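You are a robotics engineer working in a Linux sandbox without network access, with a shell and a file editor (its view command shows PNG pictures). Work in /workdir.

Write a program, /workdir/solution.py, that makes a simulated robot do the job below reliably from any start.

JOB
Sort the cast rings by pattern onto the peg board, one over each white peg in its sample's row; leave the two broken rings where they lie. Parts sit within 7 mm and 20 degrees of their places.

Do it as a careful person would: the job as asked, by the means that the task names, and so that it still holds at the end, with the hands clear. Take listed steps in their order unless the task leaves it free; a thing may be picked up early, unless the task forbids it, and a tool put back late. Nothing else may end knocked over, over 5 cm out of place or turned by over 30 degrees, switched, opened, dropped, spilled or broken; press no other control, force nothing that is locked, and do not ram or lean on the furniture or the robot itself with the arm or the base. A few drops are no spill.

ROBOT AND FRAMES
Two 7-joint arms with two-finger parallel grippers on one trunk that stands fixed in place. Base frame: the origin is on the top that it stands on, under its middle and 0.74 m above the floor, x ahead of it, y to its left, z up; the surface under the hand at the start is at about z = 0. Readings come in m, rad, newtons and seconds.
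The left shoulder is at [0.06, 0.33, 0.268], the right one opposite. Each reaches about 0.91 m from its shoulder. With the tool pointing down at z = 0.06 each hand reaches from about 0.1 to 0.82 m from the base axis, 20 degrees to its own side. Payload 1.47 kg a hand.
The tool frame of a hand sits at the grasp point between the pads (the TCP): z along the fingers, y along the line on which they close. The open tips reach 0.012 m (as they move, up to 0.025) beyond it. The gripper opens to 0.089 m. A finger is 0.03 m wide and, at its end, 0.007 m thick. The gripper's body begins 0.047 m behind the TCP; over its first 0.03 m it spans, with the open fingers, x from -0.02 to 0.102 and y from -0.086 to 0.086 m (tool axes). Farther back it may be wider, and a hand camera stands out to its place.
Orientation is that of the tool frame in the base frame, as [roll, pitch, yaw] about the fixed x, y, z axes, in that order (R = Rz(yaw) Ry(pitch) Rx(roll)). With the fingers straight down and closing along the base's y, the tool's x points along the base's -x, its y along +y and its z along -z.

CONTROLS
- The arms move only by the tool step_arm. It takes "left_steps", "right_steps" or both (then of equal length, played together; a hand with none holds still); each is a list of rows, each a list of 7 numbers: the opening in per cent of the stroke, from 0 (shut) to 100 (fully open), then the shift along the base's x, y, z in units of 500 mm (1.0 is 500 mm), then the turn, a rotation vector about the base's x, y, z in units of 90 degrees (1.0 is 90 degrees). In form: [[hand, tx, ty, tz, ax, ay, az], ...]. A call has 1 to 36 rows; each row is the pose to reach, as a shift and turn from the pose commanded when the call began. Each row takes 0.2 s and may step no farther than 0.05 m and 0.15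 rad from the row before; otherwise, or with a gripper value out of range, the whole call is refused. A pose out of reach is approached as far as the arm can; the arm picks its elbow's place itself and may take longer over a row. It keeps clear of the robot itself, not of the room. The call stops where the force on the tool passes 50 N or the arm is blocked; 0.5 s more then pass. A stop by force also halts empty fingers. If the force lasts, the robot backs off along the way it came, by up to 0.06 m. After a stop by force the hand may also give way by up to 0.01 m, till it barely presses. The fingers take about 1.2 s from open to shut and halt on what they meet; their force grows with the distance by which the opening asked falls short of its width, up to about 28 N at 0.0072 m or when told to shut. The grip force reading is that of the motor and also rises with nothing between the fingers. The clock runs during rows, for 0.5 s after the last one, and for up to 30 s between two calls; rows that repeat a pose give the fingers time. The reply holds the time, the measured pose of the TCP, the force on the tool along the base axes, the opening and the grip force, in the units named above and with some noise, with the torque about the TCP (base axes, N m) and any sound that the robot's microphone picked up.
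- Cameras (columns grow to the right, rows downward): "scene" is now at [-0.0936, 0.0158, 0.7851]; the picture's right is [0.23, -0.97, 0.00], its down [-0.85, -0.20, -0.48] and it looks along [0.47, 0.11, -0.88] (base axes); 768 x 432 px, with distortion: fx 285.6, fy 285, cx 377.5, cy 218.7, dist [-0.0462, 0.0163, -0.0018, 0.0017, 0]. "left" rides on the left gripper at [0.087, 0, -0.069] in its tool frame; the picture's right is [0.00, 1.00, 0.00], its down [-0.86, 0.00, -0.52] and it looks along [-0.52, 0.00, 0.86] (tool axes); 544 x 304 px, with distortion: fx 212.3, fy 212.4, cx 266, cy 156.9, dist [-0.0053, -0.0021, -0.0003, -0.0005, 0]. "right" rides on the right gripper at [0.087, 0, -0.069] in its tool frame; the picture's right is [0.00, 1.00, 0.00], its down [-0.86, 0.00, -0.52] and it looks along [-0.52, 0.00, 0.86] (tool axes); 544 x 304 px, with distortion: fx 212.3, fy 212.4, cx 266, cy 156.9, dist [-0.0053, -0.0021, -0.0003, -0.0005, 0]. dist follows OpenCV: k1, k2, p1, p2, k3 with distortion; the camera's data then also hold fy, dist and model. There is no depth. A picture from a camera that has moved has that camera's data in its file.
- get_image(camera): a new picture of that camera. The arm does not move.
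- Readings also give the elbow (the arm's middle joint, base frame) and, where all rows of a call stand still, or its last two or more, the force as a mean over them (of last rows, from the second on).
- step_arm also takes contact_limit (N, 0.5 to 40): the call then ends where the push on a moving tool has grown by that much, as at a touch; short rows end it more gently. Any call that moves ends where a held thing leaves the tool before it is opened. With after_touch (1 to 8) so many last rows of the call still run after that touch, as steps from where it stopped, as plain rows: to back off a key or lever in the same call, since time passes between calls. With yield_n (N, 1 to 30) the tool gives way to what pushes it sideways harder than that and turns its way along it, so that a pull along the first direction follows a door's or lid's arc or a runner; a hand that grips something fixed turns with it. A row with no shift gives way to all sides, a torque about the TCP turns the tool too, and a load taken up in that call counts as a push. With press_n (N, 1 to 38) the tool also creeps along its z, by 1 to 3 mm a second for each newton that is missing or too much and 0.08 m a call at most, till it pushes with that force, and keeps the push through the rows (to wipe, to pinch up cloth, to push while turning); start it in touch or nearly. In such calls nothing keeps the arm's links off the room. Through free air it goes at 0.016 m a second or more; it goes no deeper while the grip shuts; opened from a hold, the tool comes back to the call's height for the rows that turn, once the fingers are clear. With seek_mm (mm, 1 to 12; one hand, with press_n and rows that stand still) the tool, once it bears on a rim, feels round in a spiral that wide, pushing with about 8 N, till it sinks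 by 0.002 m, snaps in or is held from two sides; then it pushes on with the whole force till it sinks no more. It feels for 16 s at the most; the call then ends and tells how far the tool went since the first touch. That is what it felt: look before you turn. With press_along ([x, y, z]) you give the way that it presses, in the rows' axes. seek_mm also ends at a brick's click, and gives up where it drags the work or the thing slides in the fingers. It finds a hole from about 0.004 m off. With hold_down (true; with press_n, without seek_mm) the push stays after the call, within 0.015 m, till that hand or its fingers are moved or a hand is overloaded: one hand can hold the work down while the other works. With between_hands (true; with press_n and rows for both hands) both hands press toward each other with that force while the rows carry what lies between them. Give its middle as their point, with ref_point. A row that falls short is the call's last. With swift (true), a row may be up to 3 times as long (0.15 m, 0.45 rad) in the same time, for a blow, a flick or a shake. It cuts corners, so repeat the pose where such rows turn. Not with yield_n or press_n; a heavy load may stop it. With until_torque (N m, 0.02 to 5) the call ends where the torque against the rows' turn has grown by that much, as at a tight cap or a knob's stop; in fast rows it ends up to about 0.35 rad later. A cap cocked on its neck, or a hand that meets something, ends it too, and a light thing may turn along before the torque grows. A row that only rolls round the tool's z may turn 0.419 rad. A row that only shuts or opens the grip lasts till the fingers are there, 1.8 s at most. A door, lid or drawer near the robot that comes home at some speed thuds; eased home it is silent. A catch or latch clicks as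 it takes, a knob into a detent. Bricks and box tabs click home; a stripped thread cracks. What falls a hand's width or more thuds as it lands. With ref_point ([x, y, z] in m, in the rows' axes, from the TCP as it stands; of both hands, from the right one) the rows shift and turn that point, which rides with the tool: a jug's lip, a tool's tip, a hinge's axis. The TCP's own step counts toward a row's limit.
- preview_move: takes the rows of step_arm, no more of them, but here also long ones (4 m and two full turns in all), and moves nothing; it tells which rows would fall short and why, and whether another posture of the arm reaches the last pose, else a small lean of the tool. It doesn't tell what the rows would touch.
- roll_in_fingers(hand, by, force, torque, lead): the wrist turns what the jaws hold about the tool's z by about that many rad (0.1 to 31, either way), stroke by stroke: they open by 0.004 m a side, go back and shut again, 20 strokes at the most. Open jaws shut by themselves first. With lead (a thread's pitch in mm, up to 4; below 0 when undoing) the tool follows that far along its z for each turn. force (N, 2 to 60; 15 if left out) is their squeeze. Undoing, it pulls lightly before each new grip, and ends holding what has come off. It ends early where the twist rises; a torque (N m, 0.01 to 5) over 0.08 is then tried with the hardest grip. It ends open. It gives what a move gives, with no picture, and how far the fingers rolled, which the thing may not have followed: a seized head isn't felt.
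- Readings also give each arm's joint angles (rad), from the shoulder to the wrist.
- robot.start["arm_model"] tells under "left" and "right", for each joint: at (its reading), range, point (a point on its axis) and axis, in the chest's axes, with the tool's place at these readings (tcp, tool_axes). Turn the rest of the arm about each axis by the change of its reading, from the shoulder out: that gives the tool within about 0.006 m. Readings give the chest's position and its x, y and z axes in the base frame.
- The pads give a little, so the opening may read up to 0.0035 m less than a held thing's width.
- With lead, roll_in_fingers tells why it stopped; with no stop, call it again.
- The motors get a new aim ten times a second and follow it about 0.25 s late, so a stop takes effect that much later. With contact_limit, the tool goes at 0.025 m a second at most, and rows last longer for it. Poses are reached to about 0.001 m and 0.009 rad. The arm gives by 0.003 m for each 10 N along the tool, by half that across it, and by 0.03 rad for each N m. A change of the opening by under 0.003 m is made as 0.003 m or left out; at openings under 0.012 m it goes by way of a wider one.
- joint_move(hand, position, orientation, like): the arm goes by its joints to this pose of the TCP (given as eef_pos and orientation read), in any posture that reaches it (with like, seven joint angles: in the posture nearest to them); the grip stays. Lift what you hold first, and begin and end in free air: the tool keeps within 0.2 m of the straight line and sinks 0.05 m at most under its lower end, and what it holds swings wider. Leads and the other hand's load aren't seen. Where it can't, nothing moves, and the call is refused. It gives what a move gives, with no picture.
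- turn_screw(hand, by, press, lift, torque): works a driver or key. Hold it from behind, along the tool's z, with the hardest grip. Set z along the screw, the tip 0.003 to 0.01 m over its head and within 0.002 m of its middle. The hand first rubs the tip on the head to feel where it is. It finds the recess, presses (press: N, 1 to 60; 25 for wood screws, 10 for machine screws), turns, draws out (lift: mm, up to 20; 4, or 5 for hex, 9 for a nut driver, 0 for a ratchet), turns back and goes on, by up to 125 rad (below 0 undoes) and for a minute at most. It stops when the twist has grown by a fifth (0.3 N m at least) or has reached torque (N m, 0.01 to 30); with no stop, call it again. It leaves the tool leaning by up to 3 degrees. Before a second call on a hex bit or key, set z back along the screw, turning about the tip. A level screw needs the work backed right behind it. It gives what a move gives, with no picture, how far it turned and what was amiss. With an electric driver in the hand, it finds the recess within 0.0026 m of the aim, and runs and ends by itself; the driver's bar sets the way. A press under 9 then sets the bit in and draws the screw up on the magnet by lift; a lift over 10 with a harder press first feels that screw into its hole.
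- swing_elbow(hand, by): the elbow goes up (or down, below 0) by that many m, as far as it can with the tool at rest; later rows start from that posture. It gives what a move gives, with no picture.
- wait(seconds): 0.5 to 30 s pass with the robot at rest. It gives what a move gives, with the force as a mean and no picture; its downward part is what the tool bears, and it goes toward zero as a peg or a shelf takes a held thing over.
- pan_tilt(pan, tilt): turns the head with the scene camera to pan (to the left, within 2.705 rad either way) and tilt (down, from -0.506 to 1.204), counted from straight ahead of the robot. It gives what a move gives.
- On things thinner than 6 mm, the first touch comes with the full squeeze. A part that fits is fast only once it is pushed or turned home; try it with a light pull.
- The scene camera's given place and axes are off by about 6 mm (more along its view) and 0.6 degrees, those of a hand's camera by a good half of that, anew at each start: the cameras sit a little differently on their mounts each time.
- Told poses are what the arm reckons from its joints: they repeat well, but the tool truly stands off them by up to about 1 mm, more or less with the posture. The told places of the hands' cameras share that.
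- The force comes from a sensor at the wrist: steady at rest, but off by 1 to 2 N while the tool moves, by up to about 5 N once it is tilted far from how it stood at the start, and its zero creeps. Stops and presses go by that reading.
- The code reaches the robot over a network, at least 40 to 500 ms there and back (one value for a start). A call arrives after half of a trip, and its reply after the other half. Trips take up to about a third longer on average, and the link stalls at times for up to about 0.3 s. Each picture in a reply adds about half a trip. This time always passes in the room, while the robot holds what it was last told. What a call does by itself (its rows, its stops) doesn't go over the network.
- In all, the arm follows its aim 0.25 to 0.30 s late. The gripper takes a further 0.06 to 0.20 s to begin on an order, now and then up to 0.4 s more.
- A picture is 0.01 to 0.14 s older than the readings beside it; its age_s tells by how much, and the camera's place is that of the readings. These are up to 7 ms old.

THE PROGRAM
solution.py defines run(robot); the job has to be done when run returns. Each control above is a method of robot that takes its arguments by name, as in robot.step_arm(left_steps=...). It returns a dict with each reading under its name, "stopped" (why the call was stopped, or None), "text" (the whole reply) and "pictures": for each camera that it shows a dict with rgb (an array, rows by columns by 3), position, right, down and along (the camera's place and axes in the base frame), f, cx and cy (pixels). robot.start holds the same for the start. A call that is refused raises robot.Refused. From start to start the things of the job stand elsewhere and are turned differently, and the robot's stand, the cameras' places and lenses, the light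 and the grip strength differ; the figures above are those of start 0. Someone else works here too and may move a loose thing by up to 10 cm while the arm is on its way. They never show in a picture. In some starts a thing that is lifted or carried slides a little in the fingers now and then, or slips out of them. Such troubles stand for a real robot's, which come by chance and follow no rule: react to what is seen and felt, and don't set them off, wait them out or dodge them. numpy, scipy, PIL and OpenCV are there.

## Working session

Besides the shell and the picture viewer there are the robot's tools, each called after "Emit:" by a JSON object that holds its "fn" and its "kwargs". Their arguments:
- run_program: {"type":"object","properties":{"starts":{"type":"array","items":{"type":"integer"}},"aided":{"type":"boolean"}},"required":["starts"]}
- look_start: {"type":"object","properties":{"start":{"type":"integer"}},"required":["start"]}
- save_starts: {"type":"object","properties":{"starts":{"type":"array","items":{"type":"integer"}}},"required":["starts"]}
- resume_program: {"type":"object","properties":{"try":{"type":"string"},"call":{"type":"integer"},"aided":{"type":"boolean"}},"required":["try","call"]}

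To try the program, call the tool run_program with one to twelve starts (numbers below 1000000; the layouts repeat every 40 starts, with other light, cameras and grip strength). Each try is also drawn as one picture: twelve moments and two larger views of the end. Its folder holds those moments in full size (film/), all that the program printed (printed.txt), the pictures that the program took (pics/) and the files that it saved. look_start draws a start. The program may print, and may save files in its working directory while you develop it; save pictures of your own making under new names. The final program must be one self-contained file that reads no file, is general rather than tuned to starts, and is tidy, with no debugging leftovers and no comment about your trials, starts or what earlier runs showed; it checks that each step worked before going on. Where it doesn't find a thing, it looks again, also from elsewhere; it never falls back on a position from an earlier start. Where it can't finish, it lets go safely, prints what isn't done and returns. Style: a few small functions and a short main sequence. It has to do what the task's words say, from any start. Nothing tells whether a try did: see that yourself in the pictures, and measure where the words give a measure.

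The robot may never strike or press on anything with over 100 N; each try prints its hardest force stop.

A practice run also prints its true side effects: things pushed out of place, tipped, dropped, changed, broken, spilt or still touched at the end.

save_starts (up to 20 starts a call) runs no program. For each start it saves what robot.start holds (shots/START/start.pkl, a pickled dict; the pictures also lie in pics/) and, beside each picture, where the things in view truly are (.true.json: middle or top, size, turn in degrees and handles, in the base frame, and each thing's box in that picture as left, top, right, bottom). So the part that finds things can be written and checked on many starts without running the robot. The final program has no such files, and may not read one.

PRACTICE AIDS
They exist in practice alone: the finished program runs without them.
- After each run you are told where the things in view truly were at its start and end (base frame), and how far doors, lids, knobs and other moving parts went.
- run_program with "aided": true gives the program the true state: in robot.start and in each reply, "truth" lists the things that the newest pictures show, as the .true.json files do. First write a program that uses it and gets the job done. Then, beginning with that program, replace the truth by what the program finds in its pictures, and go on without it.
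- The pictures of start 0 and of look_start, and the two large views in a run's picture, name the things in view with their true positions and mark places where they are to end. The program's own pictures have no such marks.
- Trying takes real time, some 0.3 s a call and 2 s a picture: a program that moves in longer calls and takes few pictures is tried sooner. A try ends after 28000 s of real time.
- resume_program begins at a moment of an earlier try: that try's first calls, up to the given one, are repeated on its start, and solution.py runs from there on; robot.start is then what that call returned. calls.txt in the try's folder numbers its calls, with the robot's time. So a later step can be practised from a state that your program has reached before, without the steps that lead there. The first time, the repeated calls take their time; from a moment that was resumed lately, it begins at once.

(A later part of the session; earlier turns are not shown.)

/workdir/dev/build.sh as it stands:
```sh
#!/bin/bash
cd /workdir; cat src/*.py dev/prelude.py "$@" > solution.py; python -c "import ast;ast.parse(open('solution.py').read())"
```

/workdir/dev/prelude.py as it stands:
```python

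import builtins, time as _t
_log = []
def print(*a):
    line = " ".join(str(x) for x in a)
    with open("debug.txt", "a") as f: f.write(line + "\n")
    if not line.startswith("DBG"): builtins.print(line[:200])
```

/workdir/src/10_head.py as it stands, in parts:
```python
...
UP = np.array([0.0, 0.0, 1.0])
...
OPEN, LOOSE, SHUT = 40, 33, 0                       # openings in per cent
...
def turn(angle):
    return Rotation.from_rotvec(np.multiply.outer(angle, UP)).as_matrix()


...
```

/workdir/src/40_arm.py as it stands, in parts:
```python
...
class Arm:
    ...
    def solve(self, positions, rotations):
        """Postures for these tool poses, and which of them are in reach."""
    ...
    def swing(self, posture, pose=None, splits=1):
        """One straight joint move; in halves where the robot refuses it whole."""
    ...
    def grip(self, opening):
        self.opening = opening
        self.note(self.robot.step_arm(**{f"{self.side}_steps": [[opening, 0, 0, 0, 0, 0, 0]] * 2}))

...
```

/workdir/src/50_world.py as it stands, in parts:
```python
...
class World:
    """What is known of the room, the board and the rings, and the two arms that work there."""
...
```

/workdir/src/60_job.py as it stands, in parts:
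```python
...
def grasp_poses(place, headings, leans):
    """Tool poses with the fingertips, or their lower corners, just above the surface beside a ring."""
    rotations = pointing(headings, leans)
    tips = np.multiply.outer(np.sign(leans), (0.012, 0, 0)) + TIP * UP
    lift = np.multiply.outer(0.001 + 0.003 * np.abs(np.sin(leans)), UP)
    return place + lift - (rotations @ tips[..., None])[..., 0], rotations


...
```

```bash
cd /workdir; tail -5 runs/014_start6/printed.txt | cut -c1-300; tail -3 runs/014_start6/calls.txt | cut -c1-300; for s in 0 3; do echo == $s; grep -v "DBG seated\|DBG put\|DBG held\|DBG identify\|DBG sweep" runs/014_start$s/debug.txt | cut -c1-170; done
```

```text
Looking again: no hand gets at the ring.
Looking again: stopped (left hand): the force on the tool passed its limit at 50 N (the readings are from after the stop); the commanded pose is now the measured one.
Looking again: no hand gets at the ring.
Looking again: stopped (left hand): the force on the tool passed its limit at 50 N (the readings are from after the stop); the commanded pose is now the measured one.
Looking again: stopped (left hand): the force on the tool passed its limit at 50 N (the readings are from after the stop); the commanded pose is now the measured one.
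1566 2719.2 s get_image
1567 2721.4 s joint_move
1568 2721.6 s get_image
== 0
DBG walls 0.7150000000000007 0.5350000000000013
DBG posture off [ 0.977 -0.009 -0.173  2.309 -0.003  0.838  0.82 ] [ 0.802  -0.0041  0.      2.3039  0.      0.8418  0.8164]
DBG board [ 0.3796 -0.0515  0.0035] mount [-0.4634 -0.8931  4.035  -2.1363  3.0518  5.5059] misfit 0.19368349827911402 [10, 10, 12, 8, 15, 15]
DBG posture off [ 0.632  0.049  0.215  2.243 -0.01   0.85   0.85 ] [0.8464 0.0498 0.     2.2398 0.0001 0.8522 0.8428]
DBG board [ 0.3794 -0.0529  0.0005] mount [ 2.4858  5.0354  3.0482 -4.3346 -1.4926  3.3414] misfit 0.2051201154376301 [10, 10, 8, 12, 10, 10]
DBG walls 0.7150000000000007 0.5350000000000013
DBG walls 0.7300000000000009 0.5350000000000013
DBG posture off [ 0.192  0.012 -0.218  2.621  0.003  0.508 -0.813] [-0.0291  0.0112  0.      2.6224  0.0001  0.5082 -0.8145]
DBG walls 0.7300000000000009 0.5350000000000013
DBG take left band [0.4335 0.2546 0.    ] 0 0.0 score 0.96 [ 0.2221 -0.2221]
DBG take left band [0.214  0.3311 0.    ] 180 -0.4 score 0.94 [-0.211  -0.5042]
DBG stop stopped in row 16 (left hand): the force on the tool changed by as much as was asked; the  [0.3292 0.3293 0.0304] 0.0228
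DBG take left band [0.2918 0.3834 0.    ] 180 0.0 score 0.95 [ 0.165  -0.4779]
DBG take left band [0.533  0.3223 0.    ] 0 0.0 score 0.94 [ 0.178  -0.0929]
DBG refused left [ 0.005 -0.489 -0.005  2.585  0.002  1.044  1.998] [-0.184  -0.58    0.      3.0311 -0.0585  1.2386 -0.0714] [0.1539 0.3598 0.0772] it found no way there
DBG refused left [-0.094 -0.536  0.002  2.81  -0.024  1.14   0.958] [-0.184  -0.58    0.      3.0311 -0.0585  1.2386 -0.0714] [0.1539 0.3598 0.0772] it found no way there
DBG refused left [-0.094 -0.536  0.002  2.81  -0.024  1.14   0.958] [-0.184  -0.58    0.      3.0311 -0.0585  1.2386 -0.0714] [0.1539 0.3598 0.0772] it found no way there
DBG refused left [-0.14  -0.559  0.005  2.922 -0.04   1.19   0.445] [-0.184  -0.58    0.      3.0311 -0.0585  1.2386 -0.0714] [0.1539 0.3598 0.0772] it found no way there
DBG refused left [-0.14  -0.559  0.005  2.922 -0.04   1.19   0.445] [-0.184  -0.58    0.      3.0311 -0.0585  1.2386 -0.0714] [0.1539 0.3598 0.0772] it found no way there
DBG refused left [-0.157 -0.574 -0.002  2.979 -0.051  1.215  0.187] [-0.184  -0.58    0.      3.0311 -0.0585  1.2386 -0.0714] [0.1539 0.3598 0.0772] it found no way there
DBG refused left [-0.157 -0.574 -0.002  2.979 -0.051  1.215  0.187] [-0.184  -0.58    0.      3.0311 -0.0585  1.2386 -0.0714] [0.1539 0.3598 0.0772] it found no way there
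DBG refused left [-0.169 -0.574 -0.005  3.002 -0.056  1.227  0.059] [-0.184  -0.58    0.      3.0311 -0.0585  1.2386 -0.0714] [0.1539 0.3598 0.0772] it found no way there
DBG refused left [-0.169 -0.574 -0.005  3.002 -0.056  1.227  0.059] [-0.184  -0.58    0.      3.0311 -0.0585  1.2386 -0.0714] [0.1539 0.3598 0.0772] it found no way there
DBG refused left [-0.169 -0.574 -0.005  3.002 -0.056  1.227  0.059] [-0.1765 -0.577  -0.0025  3.0165 -0.0572  1.2328 -0.0062] [0.1617 0.3601 0.0796] it found no way there
Looking again: no hand gets at the ring.
DBG posture off [ 0.703  0.079  0.155  2.206 -0.017  0.857 -2.286] [ 0.8555  0.0767  0.      2.2067  0.0001  0.8584 -2.3007]
DBG board [ 0.3795 -0.0528  0.0001] mount [] misfit 0.25575307442437634 [10, 10, 8, 12, 12, 12]
DBG take left band [0.3295 0.3317 0.    ] 180 0.0 score 0.94 [-0.1225 -0.5114]
DBG take right signet [ 0.3952 -0.3185  0.    ] 0 0.0 score 0.91 [0.06   0.0751]
DBG take right signet [ 0.5281 -0.2344  0.    ] 165 0.0 score 0.92 [ 0.8434 -0.312 ]
DBG take right signet [0.1752 0.1562 0.    ] 180 0.0 score 0.92 [-0.535  -0.7857]
DBG stop stopped in row 12 (right hand): the force on the tool changed by as much as was asked; the [0.403  0.0335 0.0405] 0.0224
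DBG take left signet [0.2335 0.1347 0.    ] 180 0.0 score 0.88 [-0.1382 -0.2679]
DBG stop stopped in row 12 (left hand): the force on the tool changed by as much as was asked; the  [ 0.4027 -0.0092  0.0401] 0.0224
DBG take right signet [ 0.5438 -0.3002  0.    ] 180 0.0 score 0.95 [0.5004 0.2551]
DBG stop stopped in row 12 (right hand): the force on the tool changed by as much as was asked; the [ 0.4026 -0.0526  0.044 ] 0.0224
DBG take left ribbed [0.3381 0.1938 0.    ] 0 0.0 score 0.79 [ 0.2327 -0.3633]
DBG stop stopped in row 12 (left hand): the force on the tool changed by as much as was asked; the  [0.3563 0.0344 0.04  ] 0.0224
DBG take right ribbed [ 0.4095 -0.2113  0.    ] 180 0.0 score 0.92 [0.1996 0.4074]
DBG take right ribbed [ 0.4391 -0.2656  0.    ] 180 0.0 score 0.92 [ 0.3986 -0.0857]
DBG posture off [ 0.536 -0.035  0.223  2.59   0.009  0.586  0.745] [ 0.7569 -0.034   0.      2.5907  0.0001  0.5851  0.7568]
DBG take left ribbed [ 0.1918 -0.2224  0.    ] 0 0.0 score 0.72 [0.0576 0.8073]
DBG take left ribbed [0.4839 0.1791 0.    ] 345 0.0 score 0.71 [0.     0.2573]
DBG take left ribbed [0.4499 0.2107 0.    ] 0 0.0 score 0.67 [0. 0.]
DBG take right oval [ 0.2644 -0.2096  0.    ] 180 0.0 score 0.93 [-0.417  -1.0675]
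DBG stop stopped in row 11 (right hand): the force on the tool changed by as much as was asked; the [ 0.3075 -0.1383  0.0502] 0.024
DBG take right oval [ 0.302  -0.2672  0.    ] 180 0.0 score 0.92 [-0.3729 -0.7   ]
DBG take left oval [0.4132 0.183  0.    ] 180 0.0 score 0.92 [ 0.7    -0.1996]
DBG stop stopped in row 12 (left hand): the force on the tool changed by as much as was asked; the  [0.3063 0.0336 0.0399] 0.024
DBG take right oval [ 0.4577 -0.2032  0.    ] 0 0.0 score 0.9 [0.979  0.1297]
DBG posture off [ 0.525 -0.031  0.23   2.587  0.019  0.586 -2.403] [ 0.7533 -0.0295  0.      2.5855  0.0001  0.5859 -2.3884]
DBG stop stopped in row 12 (right hand): the force on the tool changed by as much as was asked; the [ 0.3082 -0.0527  0.0403] 0.024
DBG take left oval [0.2824 0.2975 0.    ] 0 0.2 score 0.87 [-0.1073 -0.522 ]
DBG take left oval [0.3298 0.3007 0.    ] 180 0.0 score 0.9 [ 0.0751 -0.1472]
DBG stop stopped in row 10 (left hand): the force on the tool changed by as much as was asked; the  [ 0.3075 -0.009   0.0508] 0.024
DBG refused left [ 0.    -0.492  0.002  2.587  0.     1.044  2.   ] [-0.184  -0.58    0.      3.0311 -0.0585  1.2386 -0.0714] [0.1539 0.3598 0.0772] it found no way there
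DBG refused left [-0.099 -0.532  0.009  2.806 -0.024  1.141  0.965] [-0.184  -0.58    0.      3.0311 -0.0585  1.2386 -0.0714] [0.1539 0.3598 0.0772] it found no way there
DBG refused left [-0.099 -0.532  0.009  2.806 -0.024  1.141  0.965] [-0.184  -0.58    0.      3.0311 -0.0585  1.2386 -0.0714] [0.1539 0.3598 0.0772] it found no way there
DBG refused left [-0.145 -0.557  0.007  2.92  -0.038  1.189  0.449] [-0.184  -0.58    0.      3.0311 -0.0585  1.2386 -0.0714] [0.1539 0.3598 0.0772] it found no way there
DBG refused left [-0.145 -0.557  0.007  2.92  -0.038  1.189  0.449] [-0.184  -0.58    0.      3.0311 -0.0585  1.2386 -0.0714] [0.1539 0.3598 0.0772] it found no way there
DBG refused left [-0.164 -0.569 -0.002  2.978 -0.049  1.215  0.187] [-0.184  -0.58    0.      3.0311 -0.0585  1.2386 -0.0714] [0.1539 0.3598 0.0772] it found no way there
DBG refused left [-0.164 -0.569 -0.002  2.978 -0.049  1.215  0.187] [-0.184  -0.58    0.      3.0311 -0.0585  1.2386 -0.0714] [0.1539 0.3598 0.0772] it found no way there
DBG refused left [-0.171 -0.576 -0.002  3.005 -0.052  1.227  0.059] [-0.184  -0.58    0.      3.0311 -0.0585  1.2386 -0.0714] [0.1539 0.3598 0.0772] it found no way there
DBG refused left [-0.171 -0.576 -0.002  3.005 -0.052  1.227  0.059] [-0.184  -0.58    0.      3.0311 -0.0585  1.2386 -0.0714] [0.1539 0.3598 0.0772] it found no way there
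DBG refused left [-0.171 -0.576 -0.002  3.005 -0.052  1.227  0.059] [-0.1775 -0.578  -0.001   3.018  -0.0552  1.2328 -0.0062] [0.1612 0.3597 0.0794] it found no way there
Looking again: no hand gets at the ring.
DBG posture off [ 0.693  0.082  0.168  2.203 -0.021  0.862 -2.264] [ 0.859   0.0776  0.      2.2056  0.0001  0.8586 -2.2827]
DBG board [ 0.3794 -0.0533  0.003 ] mount [] misfit 0.9131747732924822 [9, 7, 8, 9, 10, 10]
DBG refused left [-0.005 -0.49   0.005  2.585  0.     1.045  2.002] [-0.184  -0.58    0.      3.0311 -0.0585  1.2386 -0.0714] [0.1539 0.3598 0.0772] it found no way there
DBG refused left [-0.101 -0.532  0.012  2.805 -0.026  1.145  0.962] [-0.184  -0.58    0.      3.0311 -0.0585  1.2386 -0.0714] [0.1539 0.3598 0.0772] it found no way there
DBG refused left [-0.101 -0.532  0.012  2.805 -0.026  1.145  0.962] [-0.184  -0.58    0.      3.0311 -0.0585  1.2386 -0.0714] [0.1539 0.3598 0.0772] it found no way there
DBG refused left [-0.143 -0.553  0.005  2.918 -0.04   1.192  0.443] [-0.184  -0.58    0.      3.0311 -0.0585  1.2386 -0.0714] [0.1539 0.3598 0.0772] it found no way there
DBG refused left [-0.143 -0.553  0.005  2.918 -0.04   1.192  0.443] [-0.184  -0.58    0.      3.0311 -0.0585  1.2386 -0.0714] [0.1539 0.3598 0.0772] it found no way there
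DBG refused left [-0.162 -0.571  0.003  2.978 -0.049  1.216  0.185] [-0.184  -0.58    0.      3.0311 -0.0585  1.2386 -0.0714] [0.1539 0.3598 0.0772] it found no way there
DBG refused left [-0.162 -0.571  0.003  2.978 -0.049  1.216  0.185] [-0.184  -0.58    0.      3.0311 -0.0585  1.2386 -0.0714] [0.1539 0.3598 0.0772] it found no way there
DBG refused left [-0.175 -0.571  0.003  3.004 -0.054  1.225  0.059] [-0.184  -0.58    0.      3.0311 -0.0585  1.2386 -0.0714] [0.1539 0.3598 0.0772] it found no way there
DBG refused left [-0.175 -0.571  0.003  3.004 -0.054  1.225  0.059] [-0.184  -0.58    0.      3.0311 -0.0585  1.2386 -0.0714] [0.1539 0.3598 0.0772] it found no way there
DBG refused left [-0.175 -0.571  0.003  3.004 -0.054  1.225  0.059] [-0.1795 -0.5755  0.0015  3.0175 -0.0562  1.2318 -0.0062] [0.1611 0.3602 0.0792] it found no way there
Looking again: no hand gets at the ring.
DBG posture off [ 0.648  0.079  0.213  2.204 -0.023  0.862 -0.714] [ 0.8554  0.0766  0.      2.2068  0.0001  0.8583 -0.7299]
DBG posture off [ 0.67   0.077  0.185  2.206 -0.012  0.859  0.846] [0.8555 0.0766 0.     2.2069 0.0001 0.8583 0.8409]
DBG board [ 0.3795 -0.0534  0.003 ] mount [] misfit 0.8818123811835648 [10, 10, 8, 12, 12, 12]
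DBG refused left [-0.005 -0.489  0.007  2.585  0.002  1.045  2.   ] [-0.184  -0.58    0.      3.0311 -0.0585  1.2386 -0.0714] [0.1539 0.3598 0.0772] it found no way there
DBG refused left [-0.101 -0.541  0.01   2.813 -0.024  1.14   0.956] [-0.184  -0.58    0.      3.0311 -0.0585  1.2386 -0.0714] [0.1539 0.3598 0.0772] it found no way there
DBG refused left [-0.101 -0.541  0.01   2.813 -0.024  1.14   0.956] [-0.184  -0.58    0.      3.0311 -0.0585  1.2386 -0.0714] [0.1539 0.3598 0.0772] it found no way there
DBG refused left [-0.14  -0.565  0.002  2.925 -0.04   1.189  0.442] [-0.184  -0.58    0.      3.0311 -0.0585  1.2386 -0.0714] [0.1539 0.3598 0.0772] it found no way there
DBG refused left [-0.14  -0.565  0.002  2.925 -0.04   1.189  0.442] [-0.184  -0.58    0.      3.0311 -0.0585  1.2386 -0.0714] [0.1539 0.3598 0.0772] it found no way there
DBG refused left [-0.162 -0.574  0.     2.978 -0.051  1.215  0.19 ] [-0.184  -0.58    0.      3.0311 -0.0585  1.2386 -0.0714] [0.1539 0.3598 0.0772] it found no way there
DBG refused left [-0.162 -0.574  0.     2.978 -0.051  1.215  0.19 ] [-0.184  -0.58    0.      3.0311 -0.0585  1.2386 -0.0714] [0.1539 0.3598 0.0772] it found no way there
DBG refused left [-0.175 -0.581  0.     3.005 -0.056  1.227  0.058] [-0.184  -0.58    0.      3.0311 -0.0585  1.2386 -0.0714] [0.1539 0.3598 0.0772] it found no way there
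DBG refused left [-0.175 -0.581  0.     3.005 -0.056  1.227  0.058] [-0.184  -0.58    0.      3.0311 -0.0585  1.2386 -0.0714] [0.1539 0.3598 0.0772] it found no way there
DBG refused left [-0.175 -0.581  0.     3.005 -0.056  1.227  0.058] [-0.1795 -0.5805  0.      3.018  -0.0572  1.2328 -0.0067] [0.1616 0.3605 0.0797] it found no way there
Looking again: no hand gets at the ring.
DBG posture off [ 0.696  0.079  0.162  2.204 -0.021  0.86  -2.283] [ 0.8555  0.0767  0.      2.2067  0.0001  0.8584 -2.3007]
DBG board [ 0.3792 -0.0534  0.0028] mount [] misfit 0.9554678326451267 [10, 10, 8, 8, 12, 11]
DBG posture off [ 0.7    0.024  0.185  2.382 -0.01   0.737  2.855] [0.884  0.025  0.     2.3805 0.0001 0.7364 2.8474]
band: 4 of 5 rings on their pegs - not done
signet: 5 of 5 rings on their pegs
ribbed: 5 of 5 rings on their pegs
oval: 5 of 5 rings on their pegs
== 3
DBG walls 0.6650000000000007 0.4750000000000012
DBG posture off [ 0.806  0.028  0.175  2.267 -0.009  0.848 -2.143] [ 0.9784  0.026   0.      2.2689  0.0001  0.8468 -2.1491]
DBG board [ 0.3293 -0.1009  0.0021] mount [ 1.1746 -1.9699 -4.256  -2.3132  1.1105  2.3553] misfit 0.15561865565771438 [10, 10, 12, 8, 15, 15]
DBG board [ 0.3294 -0.1029  0.0008] mount [ 3.7957 -1.3201  8.5747 -4.738  -2.2047 -3.2085] misfit 0.18492117813306663 [10, 10, 8, 12, 10, 10]
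DBG walls 0.6650000000000007 0.4750000000000012
DBG walls 0.6750000000000007 0.4800000000000011
DBG refused right [ 0.009 -0.487 -0.01   2.583  0.     1.045  1.998] [ 0.1481 -0.8476  0.      3.0697 -0.118   1.408  -0.1965] [ 0.1498 -0.3441  0.103 ] it found no way t
DBG refused right [ 0.068 -0.667  0.005  2.826 -0.051  1.227  0.894] [ 0.1481 -0.8476  0.      3.0697 -0.118   1.408  -0.1965] [ 0.1498 -0.3441  0.103 ] it found no way t
DBG refused right [ 0.082 -0.873  0.     3.021 -0.094  1.283  2.871] [-0.1982 -0.5943  0.      3.0205  0.0992  1.2091  0.1359] [ 0.1751 -0.3325  0.0798] it found no way t
DBG refused right [-0.066 -0.738  0.012  3.023  0.01   1.246  1.499] [-0.1982 -0.5943  0.      3.0205  0.0992  1.2091  0.1359] [ 0.1751 -0.3325  0.0798] it found no way t
DBG posture off [ 0.475 -0.084 -0.154  2.731 -0.033  0.49  -0.435] [ 0.3268 -0.0796  0.      2.7305  0.      0.4907 -0.4586]
DBG posture off [ 0.377  0.052 -0.251  2.571  0.023  0.52  -0.679] [ 0.1247  0.0509  0.      2.5729  0.0001  0.5178 -0.6607]
DBG take left band [0.1326 0.0712 0.    ] 180 0.0 score 0.96 [ 0.178  -0.5371]
DBG take right band [0.1681 0.1262 0.    ] 180 0.0 score 0.95 [-0.1472 -0.9942]
DBG take left band [0.3978 0.2273 0.    ] 0 0.0 score 0.97 [ 0.0576 -0.375 ]
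DBG take left band [0.4529 0.2065 0.    ] 45 0.0 score 0.95 [0.421  0.4457]
DBG take left band [0.2819 0.384  0.    ] 180 0.2 score 0.94 [-0.76 -0.06]
DBG take left band [0.3305 0.3609 0.    ] 45 0.0 score 0.94 [-0.0824  0.4321]
DBG stop stopped in row 12 (left hand): the force on the tool changed by as much as was asked; the  [ 0.4014 -0.187   0.04  ] 0.0228
DBG take right signet [0.2382 0.188  0.    ] 180 0.0 score 0.87 [-0.417  -1.0572]
DBG take left signet [0.298  0.2347 0.    ] 180 0.0 score 0.92 [ 0.2133 -0.5724]
DBG take right signet [ 0.2622 -0.3544  0.    ] 0 0.2 score 0.82 [-0.7751 -0.421 ]
DBG stop stopped in row 16 (right hand): the force on the tool changed by as much as was asked; the [ 0.3255 -0.3551  0.0283] 0.0228
DBG take right signet [ 0.4275 -0.3593  0.    ] 180 0.0 score 0.89 [-0.7929 -0.6424]
DBG refused right [ 0.515 -0.501  0.026  2.875  0.014  0.764  0.531] [ 0.3843 -0.5459  0.      3.0107  0.0314  1.2263  0.0376] [ 0.1537 -0.2851  0.0772] it found no way t
DBG refused right [ 0.438 -0.52   0.023  2.943  0.03   0.995  0.274] [ 0.3843 -0.5459  0.      3.0107  0.0314  1.2263  0.0376] [ 0.1537 -0.2851  0.0772] it found no way t
DBG refused right [ 0.438 -0.52   0.023  2.943  0.03   0.995  0.274] [ 0.3843 -0.5459  0.      3.0107  0.0314  1.2263  0.0376] [ 0.1537 -0.2851  0.0772] it found no way t
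DBG refused right [ 0.405 -0.538  0.014  2.979  0.035  1.108  0.152] [ 0.3843 -0.5459  0.      3.0107  0.0314  1.2263  0.0376] [ 0.1537 -0.2851  0.0772] it found no way t
DBG refused right [ 0.405 -0.538  0.014  2.979  0.035  1.108  0.152] [ 0.3843 -0.5459  0.      3.0107  0.0314  1.2263  0.0376] [ 0.1537 -0.2851  0.0772] it found no way t
DBG refused right [ 0.405 -0.552 -0.003  2.998  0.026  1.168  0.098] [ 0.3843 -0.5459  0.      3.0107  0.0314  1.2263  0.0376] [ 0.1537 -0.2851  0.0772] it found no way t
DBG refused right [ 0.405 -0.552 -0.003  2.998  0.026  1.168  0.098] [ 0.3843 -0.5459  0.      3.0107  0.0314  1.2263  0.0376] [ 0.1537 -0.2851  0.0772] it found no way t
DBG refused right [ 0.405 -0.548 -0.012  3.004  0.024  1.194  0.075] [ 0.3843 -0.5459  0.      3.0107  0.0314  1.2263  0.0376] [ 0.1537 -0.2851  0.0772] it found no way t
DBG refused right [ 0.405 -0.548 -0.012  3.004  0.024  1.194  0.075] [ 0.3843 -0.5459  0.      3.0107  0.0314  1.2263  0.0376] [ 0.1537 -0.2851  0.0772] it found no way t
DBG refused right [ 0.405 -0.548 -0.012  3.004  0.024  1.194  0.075] [ 0.3946 -0.547  -0.006   3.0073  0.0277  1.2102  0.0563] [ 0.1589 -0.2826  0.077 ] it found no way t
DBG refused left [-0.01  -0.489  0.005  2.583  0.009  1.049  1.995] [1.3267 0.6119 0.     1.6943 0.5524 0.7733 1.5278] [ 0.1499 -0.2868  0.0769] it found no way there; no
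DBG refused left [0.581 0.063 0.08  2.136 0.274 0.915 1.765] [1.3267 0.6119 0.     1.6943 0.5524 0.7733 1.5278] [ 0.1499 -0.2868  0.0769] it found no way there; nothing m
DBG refused left [0.581 0.063 0.08  2.136 0.274 0.915 1.765] [1.3267 0.6119 0.     1.6943 0.5524 0.7733 1.5278] [ 0.1499 -0.2868  0.0769] it found no way there; nothing m
DBG refused left [0.939 0.337 0.054 1.915 0.41  0.846 1.649] [1.3267 0.6119 0.     1.6943 0.5524 0.7733 1.5278] [ 0.1499 -0.2868  0.0769] it found no way there; nothing m
DBG refused left [0.939 0.337 0.054 1.915 0.41  0.846 1.649] [1.3267 0.6119 0.     1.6943 0.5524 0.7733 1.5278] [ 0.1499 -0.2868  0.0769] it found no way there; nothing m
DBG refused left [1.117 0.475 0.044 1.803 0.469 0.81  1.593] [1.3267 0.6119 0.     1.6943 0.5524 0.7733 1.5278] [ 0.1499 -0.2868  0.0769] it found no way there; nothing m
DBG refused left [1.117 0.475 0.044 1.803 0.469 0.81  1.593] [1.3267 0.6119 0.     1.6943 0.5524 0.7733 1.5278] [ 0.1499 -0.2868  0.0769] it found no way there; nothing m
DBG refused left [1.204 0.543 0.042 1.751 0.497 0.791 1.566] [1.3267 0.6119 0.     1.6943 0.5524 0.7733 1.5278] [ 0.1499 -0.2868  0.0769] it found no way there; nothing m
DBG refused left [1.204 0.543 0.042 1.751 0.497 0.791 1.566] [1.3267 0.6119 0.     1.6943 0.5524 0.7733 1.5278] [ 0.1499 -0.2868  0.0769] it found no way there; nothing m
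DBG refused left [1.258 0.576 0.028 1.724 0.518 0.78  1.55 ] [1.3267 0.6119 0.     1.6943 0.5524 0.7733 1.5278] [ 0.1499 -0.2868  0.0769] it found no way there; nothing m
Looking again: no hand gets at the ring.
DBG board [ 0.3295 -0.1029 -0.0003] mount [] misfit 0.2843692972128622 [10, 10, 6, 10, 10, 10]
DBG take right signet [ 0.5389 -0.3415  0.    ] 0 0.0 score 0.84 [ 0.4058 -0.1958]
DBG take right signet [ 0.3299 -0.3602  0.    ] 180 0.0 score 0.85 [-0.489  -0.6176]
DBG take right ribbed [ 0.3449 -0.2646  0.    ] 180 0.0 score 0.89 [ 0.1073 -0.312 ]
DBG take left ribbed [0.4077 0.1347 0.    ] 0 0.0 score 0.74 [0.2543 0.2543]
DBG take right ribbed [ 0.365  -0.3343  0.    ] 180 0.0 score 0.88 [-0.5672 -0.3572]
DBG take left ribbed [0.1721 0.0432 0.    ] 0 0.0 score 0.74 [-0.5004 -0.1996]
DBG take right oval [ 0.2277 -0.3061  0.    ] 180 0.4 score 0.88 [ 0.7247 -0.312 ]
DBG take right oval [ 0.4048 -0.2477  0.    ] 0 0.0 score 0.82 [0.312  0.5528]
DBG stop stopped in row 12 (right hand): the force on the tool changed by as much as was asked; the [ 0.2576 -0.1885  0.0401] 0.0239
DBG take left oval [0.3548 0.1332 0.    ] 180 0.0 score 0.92 [ 1.19   -0.1958]
DBG posture off [ 0.852 -0.047  0.234  2.606  0.017  0.583  1.075] [ 1.0834 -0.0453  0.      2.6044  0.0001  0.5825  1.0831]
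DBG stop stopped in row 10 (left hand): the force on the tool changed by as much as was asked; the  [ 0.2562 -0.0161  0.0523] 0.0239
Looking again: the ring met something on its way down.
DBG board [ 0.3295 -0.103   0.0018] mount [] misfit 0.5036886418043807 [5, 6, 6, 7, 7, 7]
DBG walls 0.6750000000000007 0.4800000000000011
DBG take right oval [ 0.3665 -0.4191  0.    ] 180 0.0 score 0.88 [-0.3428 -0.7929]
DBG take left oval [0.3542 0.2773 0.    ] 0 0.0 score 0.87 [0.1629 0.    ]
DBG take right oval [ 0.3005 -0.361   0.    ] 180 0.0 score 0.88 [0.178 0.911]
Looking again: the ring's row is full.
DBG board [ 0.3295 -0.1031 -0.0006] mount [] misfit 0.560789333893112 [2, 4, 6, 7, 8, 6]
DBG walls 0.6750000000000007 0.4800000000000011
DBG refused right [ 1.126 -0.826  0.019  2.773  0.007  1.492 -0.044] [ 0.1576 -0.846   0.      3.0689 -0.1135  1.4081 -0.1888] [ 0.1497 -0.3423  0.103 ] it found no way t
DBG refused right [ 0.646 -0.831  0.002  2.916 -0.054  1.45  -0.115] [ 0.1576 -0.846   0.      3.0689 -0.1135  1.4081 -0.1888] [ 0.1497 -0.3423  0.103 ] it found no way t
DBG refused right [ 0.572 -0.721 -0.005  2.92  -0.286  1.368 -0.492] [ 1.1928 -0.9519  0.      3.0114  0.0069  1.5821  0.0129] [ 0.0876 -0.256   0.1354] it found no way t
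DBG refused right [ 0.869 -0.831  0.017  2.964 -0.129  1.471 -0.248] [ 1.1928 -0.9519  0.      3.0114  0.0069  1.5821  0.0129] [ 0.0876 -0.256   0.1354] it found no way t
DBG take left oval [0.3547 0.1337 0.    ] 180 0.0 score 0.92 [0.7 0. ]
DBG stop stopped in row 10 (left hand): the force on the tool changed by as much as was asked; the  [ 0.2566 -0.0587  0.051 ] 0.0239
DBG refused right [ 0.904 -0.082  0.073  2.505  0.007  0.721  2.936] [ 0.4044 -0.5439  0.      3.0094  0.0219  1.2259  0.0263] [ 0.1538 -0.2849  0.0772] it found no way t
DBG refused right [ 0.639 -0.314  0.054  2.758  0.019  0.972  1.484] [ 0.4044 -0.5439  0.      3.0094  0.0219  1.2259  0.0263] [ 0.1538 -0.2849  0.0772] it found no way t
DBG refused right [ 0.639 -0.314  0.054  2.758  0.019  0.972  1.484] [ 0.4044 -0.5439  0.      3.0094  0.0219  1.2259  0.0263] [ 0.1538 -0.2849  0.0772] it found no way t
DBG refused right [ 0.534 -0.422  0.012  2.88   0.016  1.1    0.761] [ 0.4044 -0.5439  0.      3.0094  0.0219  1.2259  0.0263] [ 0.1538 -0.2849  0.0772] it found no way t
DBG refused right [ 0.534 -0.422  0.012  2.88   0.016  1.1    0.761] [ 0.4044 -0.5439  0.      3.0094  0.0219  1.2259  0.0263] [ 0.1538 -0.2849  0.0772] it found no way t
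DBG refused right [ 0.464 -0.489  0.012  2.946  0.023  1.164  0.387] [ 0.4044 -0.5439  0.      3.0094  0.0219  1.2259  0.0263] [ 0.1538 -0.2849  0.0772] it found no way t
DBG refused right [ 0.464 -0.489  0.012  2.946  0.023  1.164  0.387] [ 0.4044 -0.5439  0.      3.0094  0.0219  1.2259  0.0263] [ 0.1538 -0.2849  0.0772] it found no way t
DBG refused right [ 0.424 -0.513  0.016  2.976  0.028  1.196  0.202] [ 0.4044 -0.5439  0.      3.0094  0.0219  1.2259  0.0263] [ 0.1538 -0.2849  0.0772] it found no way t
DBG refused right [ 0.424 -0.513  0.016  2.976  0.028  1.196  0.202] [ 0.4044 -0.5439  0.      3.0094  0.0219  1.2259  0.0263] [ 0.1538 -0.2849  0.0772] it found no way t
DBG refused right [ 0.431 -0.527 -0.005  2.991  0.019  1.211  0.129] [ 0.4044 -0.5439  0.      3.0094  0.0219  1.2259  0.0263] [ 0.1538 -0.2849  0.0772] it found no way t
DBG refused left [ 0.22  -0.473  0.03   2.679  0.017  0.935  1.974] [1.3089 0.664  0.     1.5891 0.5119 0.9125 1.3513] [ 0.1499 -0.2864  0.0769] it found no way there; no
DBG refused left [0.668 0.098 0.113 2.131 0.251 0.925 1.67 ] [1.3089 0.664  0.     1.5891 0.5119 0.9125 1.3513] [ 0.1499 -0.2864  0.0769] it found no way there; nothing m
DBG refused left [0.668 0.098 0.113 2.131 0.251 0.925 1.67 ] [1.3063 0.6325 0.     1.5814 0.4974 0.9479 1.3513] [ 0.1499 -0.2864  0.0969] it found no way there; nothing m
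DBG refused left [0.969 0.363 0.077 1.859 0.361 0.932 1.518] [1.3063 0.6325 0.     1.5814 0.4974 0.9479 1.3513] [ 0.1499 -0.2864  0.0969] it found no way there; nothing m
DBG refused left [0.969 0.363 0.077 1.859 0.361 0.932 1.518] [1.3063 0.6325 0.     1.5814 0.4974 0.9479 1.3513] [ 0.1499 -0.2864  0.0969] it found no way there; nothing m
DBG refused left [1.115 0.497 0.063 1.721 0.414 0.937 1.442] [1.3063 0.6325 0.     1.5814 0.4974 0.9479 1.3513] [ 0.1499 -0.2864  0.0969] it found no way there; nothing m
DBG refused left [1.115 0.497 0.063 1.721 0.414 0.937 1.442] [1.3089 0.664  0.     1.5891 0.5119 0.9125 1.3513] [ 0.1499 -0.2864  0.0769] it found no way there; nothing m
DBG refused left [1.199 0.581 0.049 1.655 0.449 0.923 1.408] [1.3089 0.664  0.     1.5891 0.5119 0.9125 1.3513] [ 0.1499 -0.2864  0.0769] it found no way there; nothing m
DBG refused left [1.199 0.581 0.049 1.655 0.449 0.923 1.408] [1.3089 0.664  0.     1.5891 0.5119 0.9125 1.3513] [ 0.1499 -0.2864  0.0769] it found no way there; nothing m
DBG refused left [1.251 0.621 0.024 1.621 0.482 0.92  1.381] [1.3089 0.664  0.     1.5891 0.5119 0.9125 1.3513] [ 0.1499 -0.2864  0.0769] it found no way there; nothing m
Looking again: no hand gets at the ring.
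DBG board [ 0.3295 -0.1032  0.0004] mount [] misfit 0.8379268912237094 [1, 2, 6, 7, 8, 6]
DBG refused right [ 0.59  -0.464  0.012  2.738  0.007  0.866  0.581] [ 0.4044 -0.5439  0.      3.0094  0.0219  1.2259  0.0263] [ 0.1538 -0.2849  0.0772] it found no way t
DBG refused right [ 0.511 -0.506 -0.01   2.875  0.009  1.045  0.309] [ 0.4044 -0.5439  0.      3.0094  0.0219  1.2259  0.0263] [ 0.1538 -0.2849  0.0772] it found no way t
DBG refused right [ 0.511 -0.506 -0.01   2.875  0.009  1.045  0.309] [ 0.4044 -0.5439  0.      3.0094  0.0219  1.2259  0.0263] [ 0.1538 -0.2849  0.0772] it found no way t
DBG refused right [ 0.449 -0.527  0.002  2.943  0.021  1.136  0.161] [ 0.4044 -0.5439  0.      3.0094  0.0219  1.2259  0.0263] [ 0.1538 -0.2849  0.0772] it found no way t
DBG refused right [ 0.449 -0.527  0.002  2.943  0.021  1.136  0.161] [ 0.4044 -0.5439  0.      3.0094  0.0219  1.2259  0.0263] [ 0.1538 -0.2849  0.0772] it found no way t
DBG refused right [ 0.445 -0.532 -0.021  2.974  0.012  1.18   0.099] [ 0.4044 -0.5439  0.      3.0094  0.0219  1.2259  0.0263] [ 0.1538 -0.2849  0.0772] it found no way t
DBG refused right [ 0.445 -0.532 -0.021  2.974  0.012  1.18   0.099] [ 0.4044 -0.5439  0.      3.0094  0.0219  1.2259  0.0263] [ 0.1538 -0.2849  0.0772] it found no way t
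DBG refused right [ 0.442 -0.539 -0.031  2.993  0.007  1.201  0.073] [ 0.4044 -0.5439  0.      3.0094  0.0219  1.2259  0.0263] [ 0.1538 -0.2849  0.0772] it found no way t
DBG refused right [ 0.442 -0.539 -0.031  2.993  0.007  1.201  0.073] [ 0.4044 -0.5439  0.      3.0094  0.0219  1.2259  0.0263] [ 0.1538 -0.2849  0.0772] it found no way t
DBG refused right [ 0.412 -0.543 -0.002  3.004  0.019  1.211  0.045] [ 0.4044 -0.5439  0.      3.0094  0.0219  1.2259  0.0263] [ 0.1538 -0.2849  0.0772] it found no way t
DBG refused left [0.922 0.126 0.031 2.288 0.499 0.897 1.353] [1.3089 0.664  0.     1.5891 0.5119 0.9125 1.3513] [ 0.1499 -0.2864  0.0769] it found no way there; nothing m
DBG refused left [1.093 0.396 0.037 1.937 0.496 0.904 1.358] [1.3089 0.664  0.     1.5891 0.5119 0.9125 1.3513] [ 0.1499 -0.2864  0.0769] it found no way there; nothing m
DBG refused left [1.093 0.396 0.037 1.937 0.496 0.904 1.358] [1.3089 0.664  0.     1.5891 0.5119 0.9125 1.3513] [ 0.1499 -0.2864  0.0769] it found no way there; nothing m
DBG refused left [1.21  0.534 0.007 1.758 0.503 0.916 1.356] [1.3089 0.664  0.     1.5891 0.5119 0.9125 1.3513] [ 0.1499 -0.2864  0.0769] it found no way there; nothing m
DBG refused left [1.21  0.534 0.007 1.758 0.503 0.916 1.356] [1.3089 0.664  0.     1.5891 0.5119 0.9125 1.3513] [ 0.1499 -0.2864  0.0769] it found no way there; nothing m
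DBG refused left [1.239 0.6   0.026 1.672 0.483 0.913 1.368] [1.3089 0.664  0.     1.5891 0.5119 0.9125 1.3513] [ 0.1499 -0.2864  0.0769] it found no way there; nothing m
DBG refused left [1.239 0.6   0.026 1.672 0.483 0.913 1.368] [1.3089 0.664  0.     1.5891 0.5119 0.9125 1.3513] [ 0.1499 -0.2864  0.0769] it found no way there; nothing m
DBG refused left [1.253 0.632 0.038 1.63  0.48  0.909 1.372] [1.3089 0.664  0.     1.5891 0.5119 0.9125 1.3513] [ 0.1499 -0.2864  0.0769] it found no way there; nothing m
DBG refused left [1.253 0.632 0.038 1.63  0.48  0.909 1.372] [1.3089 0.664  0.     1.5891 0.5119 0.9125 1.3513] [ 0.1499 -0.2864  0.0769] it found no way there; nothing m
DBG refused left [1.26  0.646 0.044 1.618 0.48  0.899 1.37 ] [1.3089 0.664  0.     1.5891 0.5119 0.9125 1.3513] [ 0.1499 -0.2864  0.0769] it found no way there; nothing m
Looking again: no hand gets at the ring.
DBG board [ 0.3296 -0.1034  0.0025] mount [] misfit 0.9238116553633375 [1, 3, 6, 7, 8, 7]
band: 5 of 5 rings on their pegs
signet: 5 of 5 rings on their pegs
ribbed: 4 of 5 rings on their pegs - not done
oval: 5 of 5 rings on their pegs
```

```bash
cd /workdir; f(){ grep -v "DBG seated\|DBG put\|DBG held\|DBG identify\|DBG sweep\|DBG refused\|posture off\|as much as was asked" runs/014_start$1/debug.txt | sed 's/(the readings are.*//; s/stopped.*hand): //' | cut -c1-130; }; f 4 | grep -v "DBG take.*score 0.[89]" | head -40; echo; ls runs/014_start6; f 7 | tail -32 | head -12
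```

```text
DBG walls 0.6250000000000007 0.525000000000001
DBG board [ 0.2803 -0.0532  0.0018] mount [-0.0361 -0.9738 -3.9635  0.3986 -1.0042  3.3012] misfit 0.1242817816220878 [10, 10, 12,
DBG board [ 0.2804 -0.0518  0.0007] mount [ 0.2001  3.9497  0.4465  1.2505 -2.6184  2.5257] misfit 0.12053114634925066 [10, 10, 8,
DBG walls 0.6250000000000007 0.525000000000001
DBG walls 0.6300000000000008 0.525000000000001
DBG walls 0.6300000000000008 0.525000000000001
DBG walls 0.6300000000000008 0.525000000000001
DBG walls 0.6300000000000008 0.5300000000000011
DBG walls 0.6300000000000008 0.5300000000000011
DBG walls 0.6300000000000008 0.5300000000000011
DBG walls 0.6300000000000008 0.5300000000000011
DBG walls 0.6300000000000008 0.5300000000000011
DBG walls 0.6300000000000008 0.5300000000000011
DBG walls 0.6300000000000008 0.5300000000000011
DBG walls 0.6300000000000008 0.5300000000000011
Looking again: the fingers missed the ring 0.0.
DBG board [ 0.2804 -0.0519  0.0001] mount [] misfit 0.19948206893066356 [10, 10, 8, 12, 10, 10]
DBG walls 0.6300000000000008 0.5300000000000011
DBG walls 0.6300000000000008 0.5300000000000011
DBG walls 0.6300000000000008 0.5300000000000011
DBG walls 0.6300000000000008 0.5300000000000011
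DBG walls 0.6300000000000008 0.5300000000000011
DBG walls 0.6300000000000008 0.5300000000000011
DBG walls 0.6300000000000008 0.5300000000000011
DBG walls 0.6300000000000008 0.5300000000000011
DBG walls 0.6300000000000008 0.5300000000000011
DBG swing stop [0.5252 0.2166 0.1923] 0.0359
Looking again: the force on the tool passed its limit at 50 N 
DBG board [ 0.2804 -0.0519 -0.0005] mount [] misfit 0.16487302430417117 [10, 10, 8, 12, 10, 10]
DBG walls 0.6300000000000008 0.5300000000000011
DBG walls 0.6300000000000008 0.5300000000000011
DBG walls 0.6300000000000008 0.5300000000000011
DBG walls 0.6300000000000008 0.5300000000000011
DBG walls 0.6300000000000008 0.5300000000000011
DBG walls 0.6300000000000008 0.5300000000000011
DBG walls 0.6300000000000008 0.5300000000000011
DBG walls 0.6300000000000008 0.5300000000000011
DBG walls 0.6300000000000008 0.5300000000000011
DBG walls 0.6300000000000008 0.5300000000000011
DBG walls 0.6300000000000008 0.5300000000000011

calls.txt
debug.txt
film
film.png
pics
printed.txt
solution.py
DBG take right oval [ 0.3603 -0.4053  0.    ] 180 0.0 score 0.87 [-0.0353 -0.8801]
DBG take right oval [ 0.1782 -0.2346  0.    ] 180 0.4 score 0.91 [1.1547 1.025 ]
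DBG take right oval [ 0.4041 -0.2517  0.    ] 0 0.0 score 0.81 [0.1801 0.6753]
DBG take left oval [0.4217 0.2262 0.    ] 180 0.0 score 0.92 [ 0.5528 -0.5456]
DBG take right oval [ 0.1794 -0.1212  0.    ] 0 0.0 score 0.84 [0.0247 0.5919]
Looking again: a ring is not on its peg.
Looking again: the pegs do not fit the board's pattern.
Looking again: the pegs do not fit the board's pattern.
Looking again: the pegs do not fit the board's pattern.
Looking again: the pegs do not fit the board's pattern.
Looking again: the pegs do not fit the board's pattern.
Looking again: the pegs do not fit the board's pattern.
```

View /workdir/runs/014_start4/film.png

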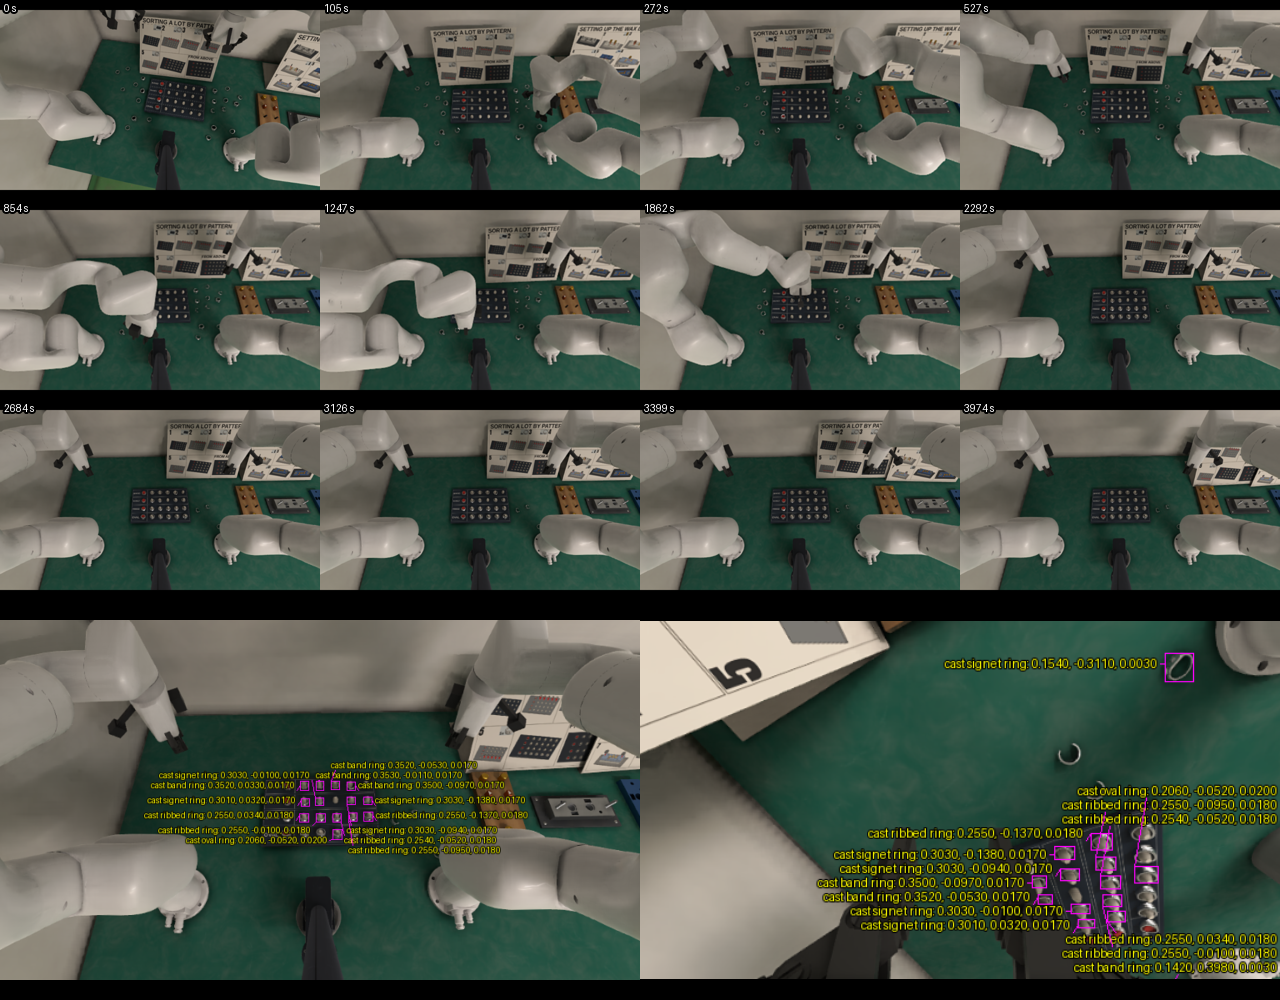

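```bash
cd /workdir; cat shots/*/pics/*.true.json | grep -o '"name": "[^"]*"' | sort | uniq -c; grep -n "sweep\|identify" runs/014_start4/debug.txt | cut -c1-120 | head -70 | awk 'NR>8' | sed 's/DBG //' | cut -c1-75
```

```text
    297 "name": "cast band ring"
     75 "name": "cast oval ring"
    288 "name": "cast ribbed ring"
    300 "name": "cast signet ring"
14:identify [ 0.0998 -0.1966  0.    ] ribbed 0.86 broken 0.13 [ 0.1018 -0.1
15:identify [ 0.1583 -0.2213  0.    ] oval 0.91 broken 0.27 [ 0.1553 -0.217
20:identify [ 0.1579 -0.3133  0.    ] signet 0.9 ribbed 0.3 [ 0.1542 -0.309
21:identify [ 0.2474 -0.2079  0.    ] broken 0.88 ribbed 0.12 [ 0.248  -0.2
22:identify [ 0.2665 -0.2663  0.    ] broken 0.9 ribbed 0.15 [ 0.2667 -0.26
23:identify [ 0.3034 -0.2143  0.    ] ribbed 0.91 broken 0.16 [ 0.3049 -0.2
24:identify [ 0.3056 -0.3366  0.    ] oval 0.93 broken 0.26 [ 0.308  -0.331
25:identify [ 0.3208 -0.2782  0.    ] ribbed 0.93 broken 0.12 [ 0.3207 -0.2
26:identify [ 0.352 -0.352  0.   ] signet 0.92 band 0.17 [ 0.3534 -0.3554  
27:identify [ 0.3687 -0.2153  0.    ] oval 0.94 broken 0.3 [ 0.3687 -0.2149
28:identify [ 0.397  -0.2857  0.    ] signet 0.92 ribbed 0.16 [ 0.3966 -0.2
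29:identify [0.4294 0.2996 0.    ] band 0.94 signet 0.09 [0.4293 0.2993 0. 
30:identify [0.3806 0.1886 0.    ] ribbed 0.93 signet 0.09 [0.3795 0.1947 0
31:identify [0.3948 0.353  0.    ] band 0.96 signet 0.17 [0.3943 0.3533 0. 
32:identify [0.3296 0.2252 0.    ] band 0.96 signet 0.19 [0.3297 0.2264 0. 
33:identify [0.2971 0.1787 0.    ] oval 0.92 broken 0.26 [0.2956 0.1786 0. 
34:identify [0.2852 0.2863 0.    ] signet 0.94 ribbed 0.23 [0.2877 0.2914 0
35:identify [0.2368 0.1877 0.    ] ribbed 0.95 band 0.12 [0.2351 0.1869 0. 
36:identify [0.1305 0.1848 0.    ] oval 0.93 broken 0.26 [0.1315 0.1851 0. 
37:identify [0.0783 0.2055 0.    ] band 0.95 signet 0.37 [0.0781 0.2062 0. 
38:identify [0.1409 0.1085 0.    ] signet 0.95 ribbed 0.16 [0.1417 0.1072 0
39:sweep 1.2 88 21
40:sweep 1.2 81 21
41:sweep 1.2 70 21
42:sweep 1.2 62 21
43:sweep 1.2 61 21
44:sweep 1.2 43 21
45:sweep 1.2 41 21
47:sweep 1.2 29 21
48:sweep 1.2 25 21
49:sweep 1.2 21 21
51:sweep 1.2 12 21
52:sweep 1.2 11 21
54:sweep 1.2 8 21
55:sweep 1.2 3 21
57:sweep 1.2 2 21
58:sweep 0.5 246 21
59:sweep 0.5 239 21
60:sweep 0.5 229 21
61:sweep 0.5 225 21
62:sweep 0.5 217 21
63:sweep 0.5 203 21
64:sweep 0.5 201 21
65:sweep 0.5 192 21
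66:sweep 0.5 179 21
67:sweep 0.5 174 21
68:sweep 0.5 161 21
69:sweep 0.5 154 21
70:sweep 0.5 152 21
71:sweep 0.5 145 21
72:sweep 0.5 138 21
74:sweep 0.5 137 21
75:sweep 0.5 125 21
76:sweep 0.5 117 21
77:sweep 0.5 112 21
78:sweep 0.5 107 21
79:sweep 0.5 91 21
80:sweep 0.5 84 21
81:sweep 0.5 82 21
82:sweep 0.5 74 21
83:sweep 0.5 73 21
84:sweep 0.5 64 21
```

```bash
cd /workdir; cat > dev/exp.py <<'E'

def run(robot):
    np.set_printoptions(precision=3, suppress=True, linewidth=200)
    world = World(robot)
    for arm in world.arms:
        arm.grip(OPEN)
        arm.swing(arm.rest_posture, arm.rest)
    arm = world.arms[0]
    shown = 0
    for bearing in (0.3,):
      for dh, lean in ((0, 0.55), (0, 0.3), (0, 0.0), (np.pi + 0.3, -0.8), (np.pi - 0.3, -0.8), (np.pi + 0.3, -1.0)):
        out = turn(bearing)[:, 0]
        p, R = grasp_poses(arm.base + 0.095 * out, bearing + dh, lean)
        far = p + 0.14 * out * (1 if lean > 0.1 or lean < 0 else 1.5) + 0.06 * UP
        q, good = arm.solve(far[None], R[None])
        try:
            arm.swing(q[0], (far, R))
        except NoWay as e:
            print("refused far", dh, lean); continue
        for r in (0.09, 0.1, 0.11, 0.13):
            p, R = grasp_poses(arm.base + r * out, bearing + dh, lean)
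            rows = [[OPEN, *((t - arm.position) / 0.5), 0, 0, 0] for t in (p + 0.047 * UP, p + 0.02 * UP, p)]
            rep = robot.preview_move(left_steps=np.array(rows).tolist())
            builtins.print(round(dh, 2), lean, r, arm.solve(p[None], R[None])[0][0][[1, 3, 5]], rep["text"][:330].replace("\n", " "))
E
dev/build.sh dev/exp.py
```

```text
(no output)
```

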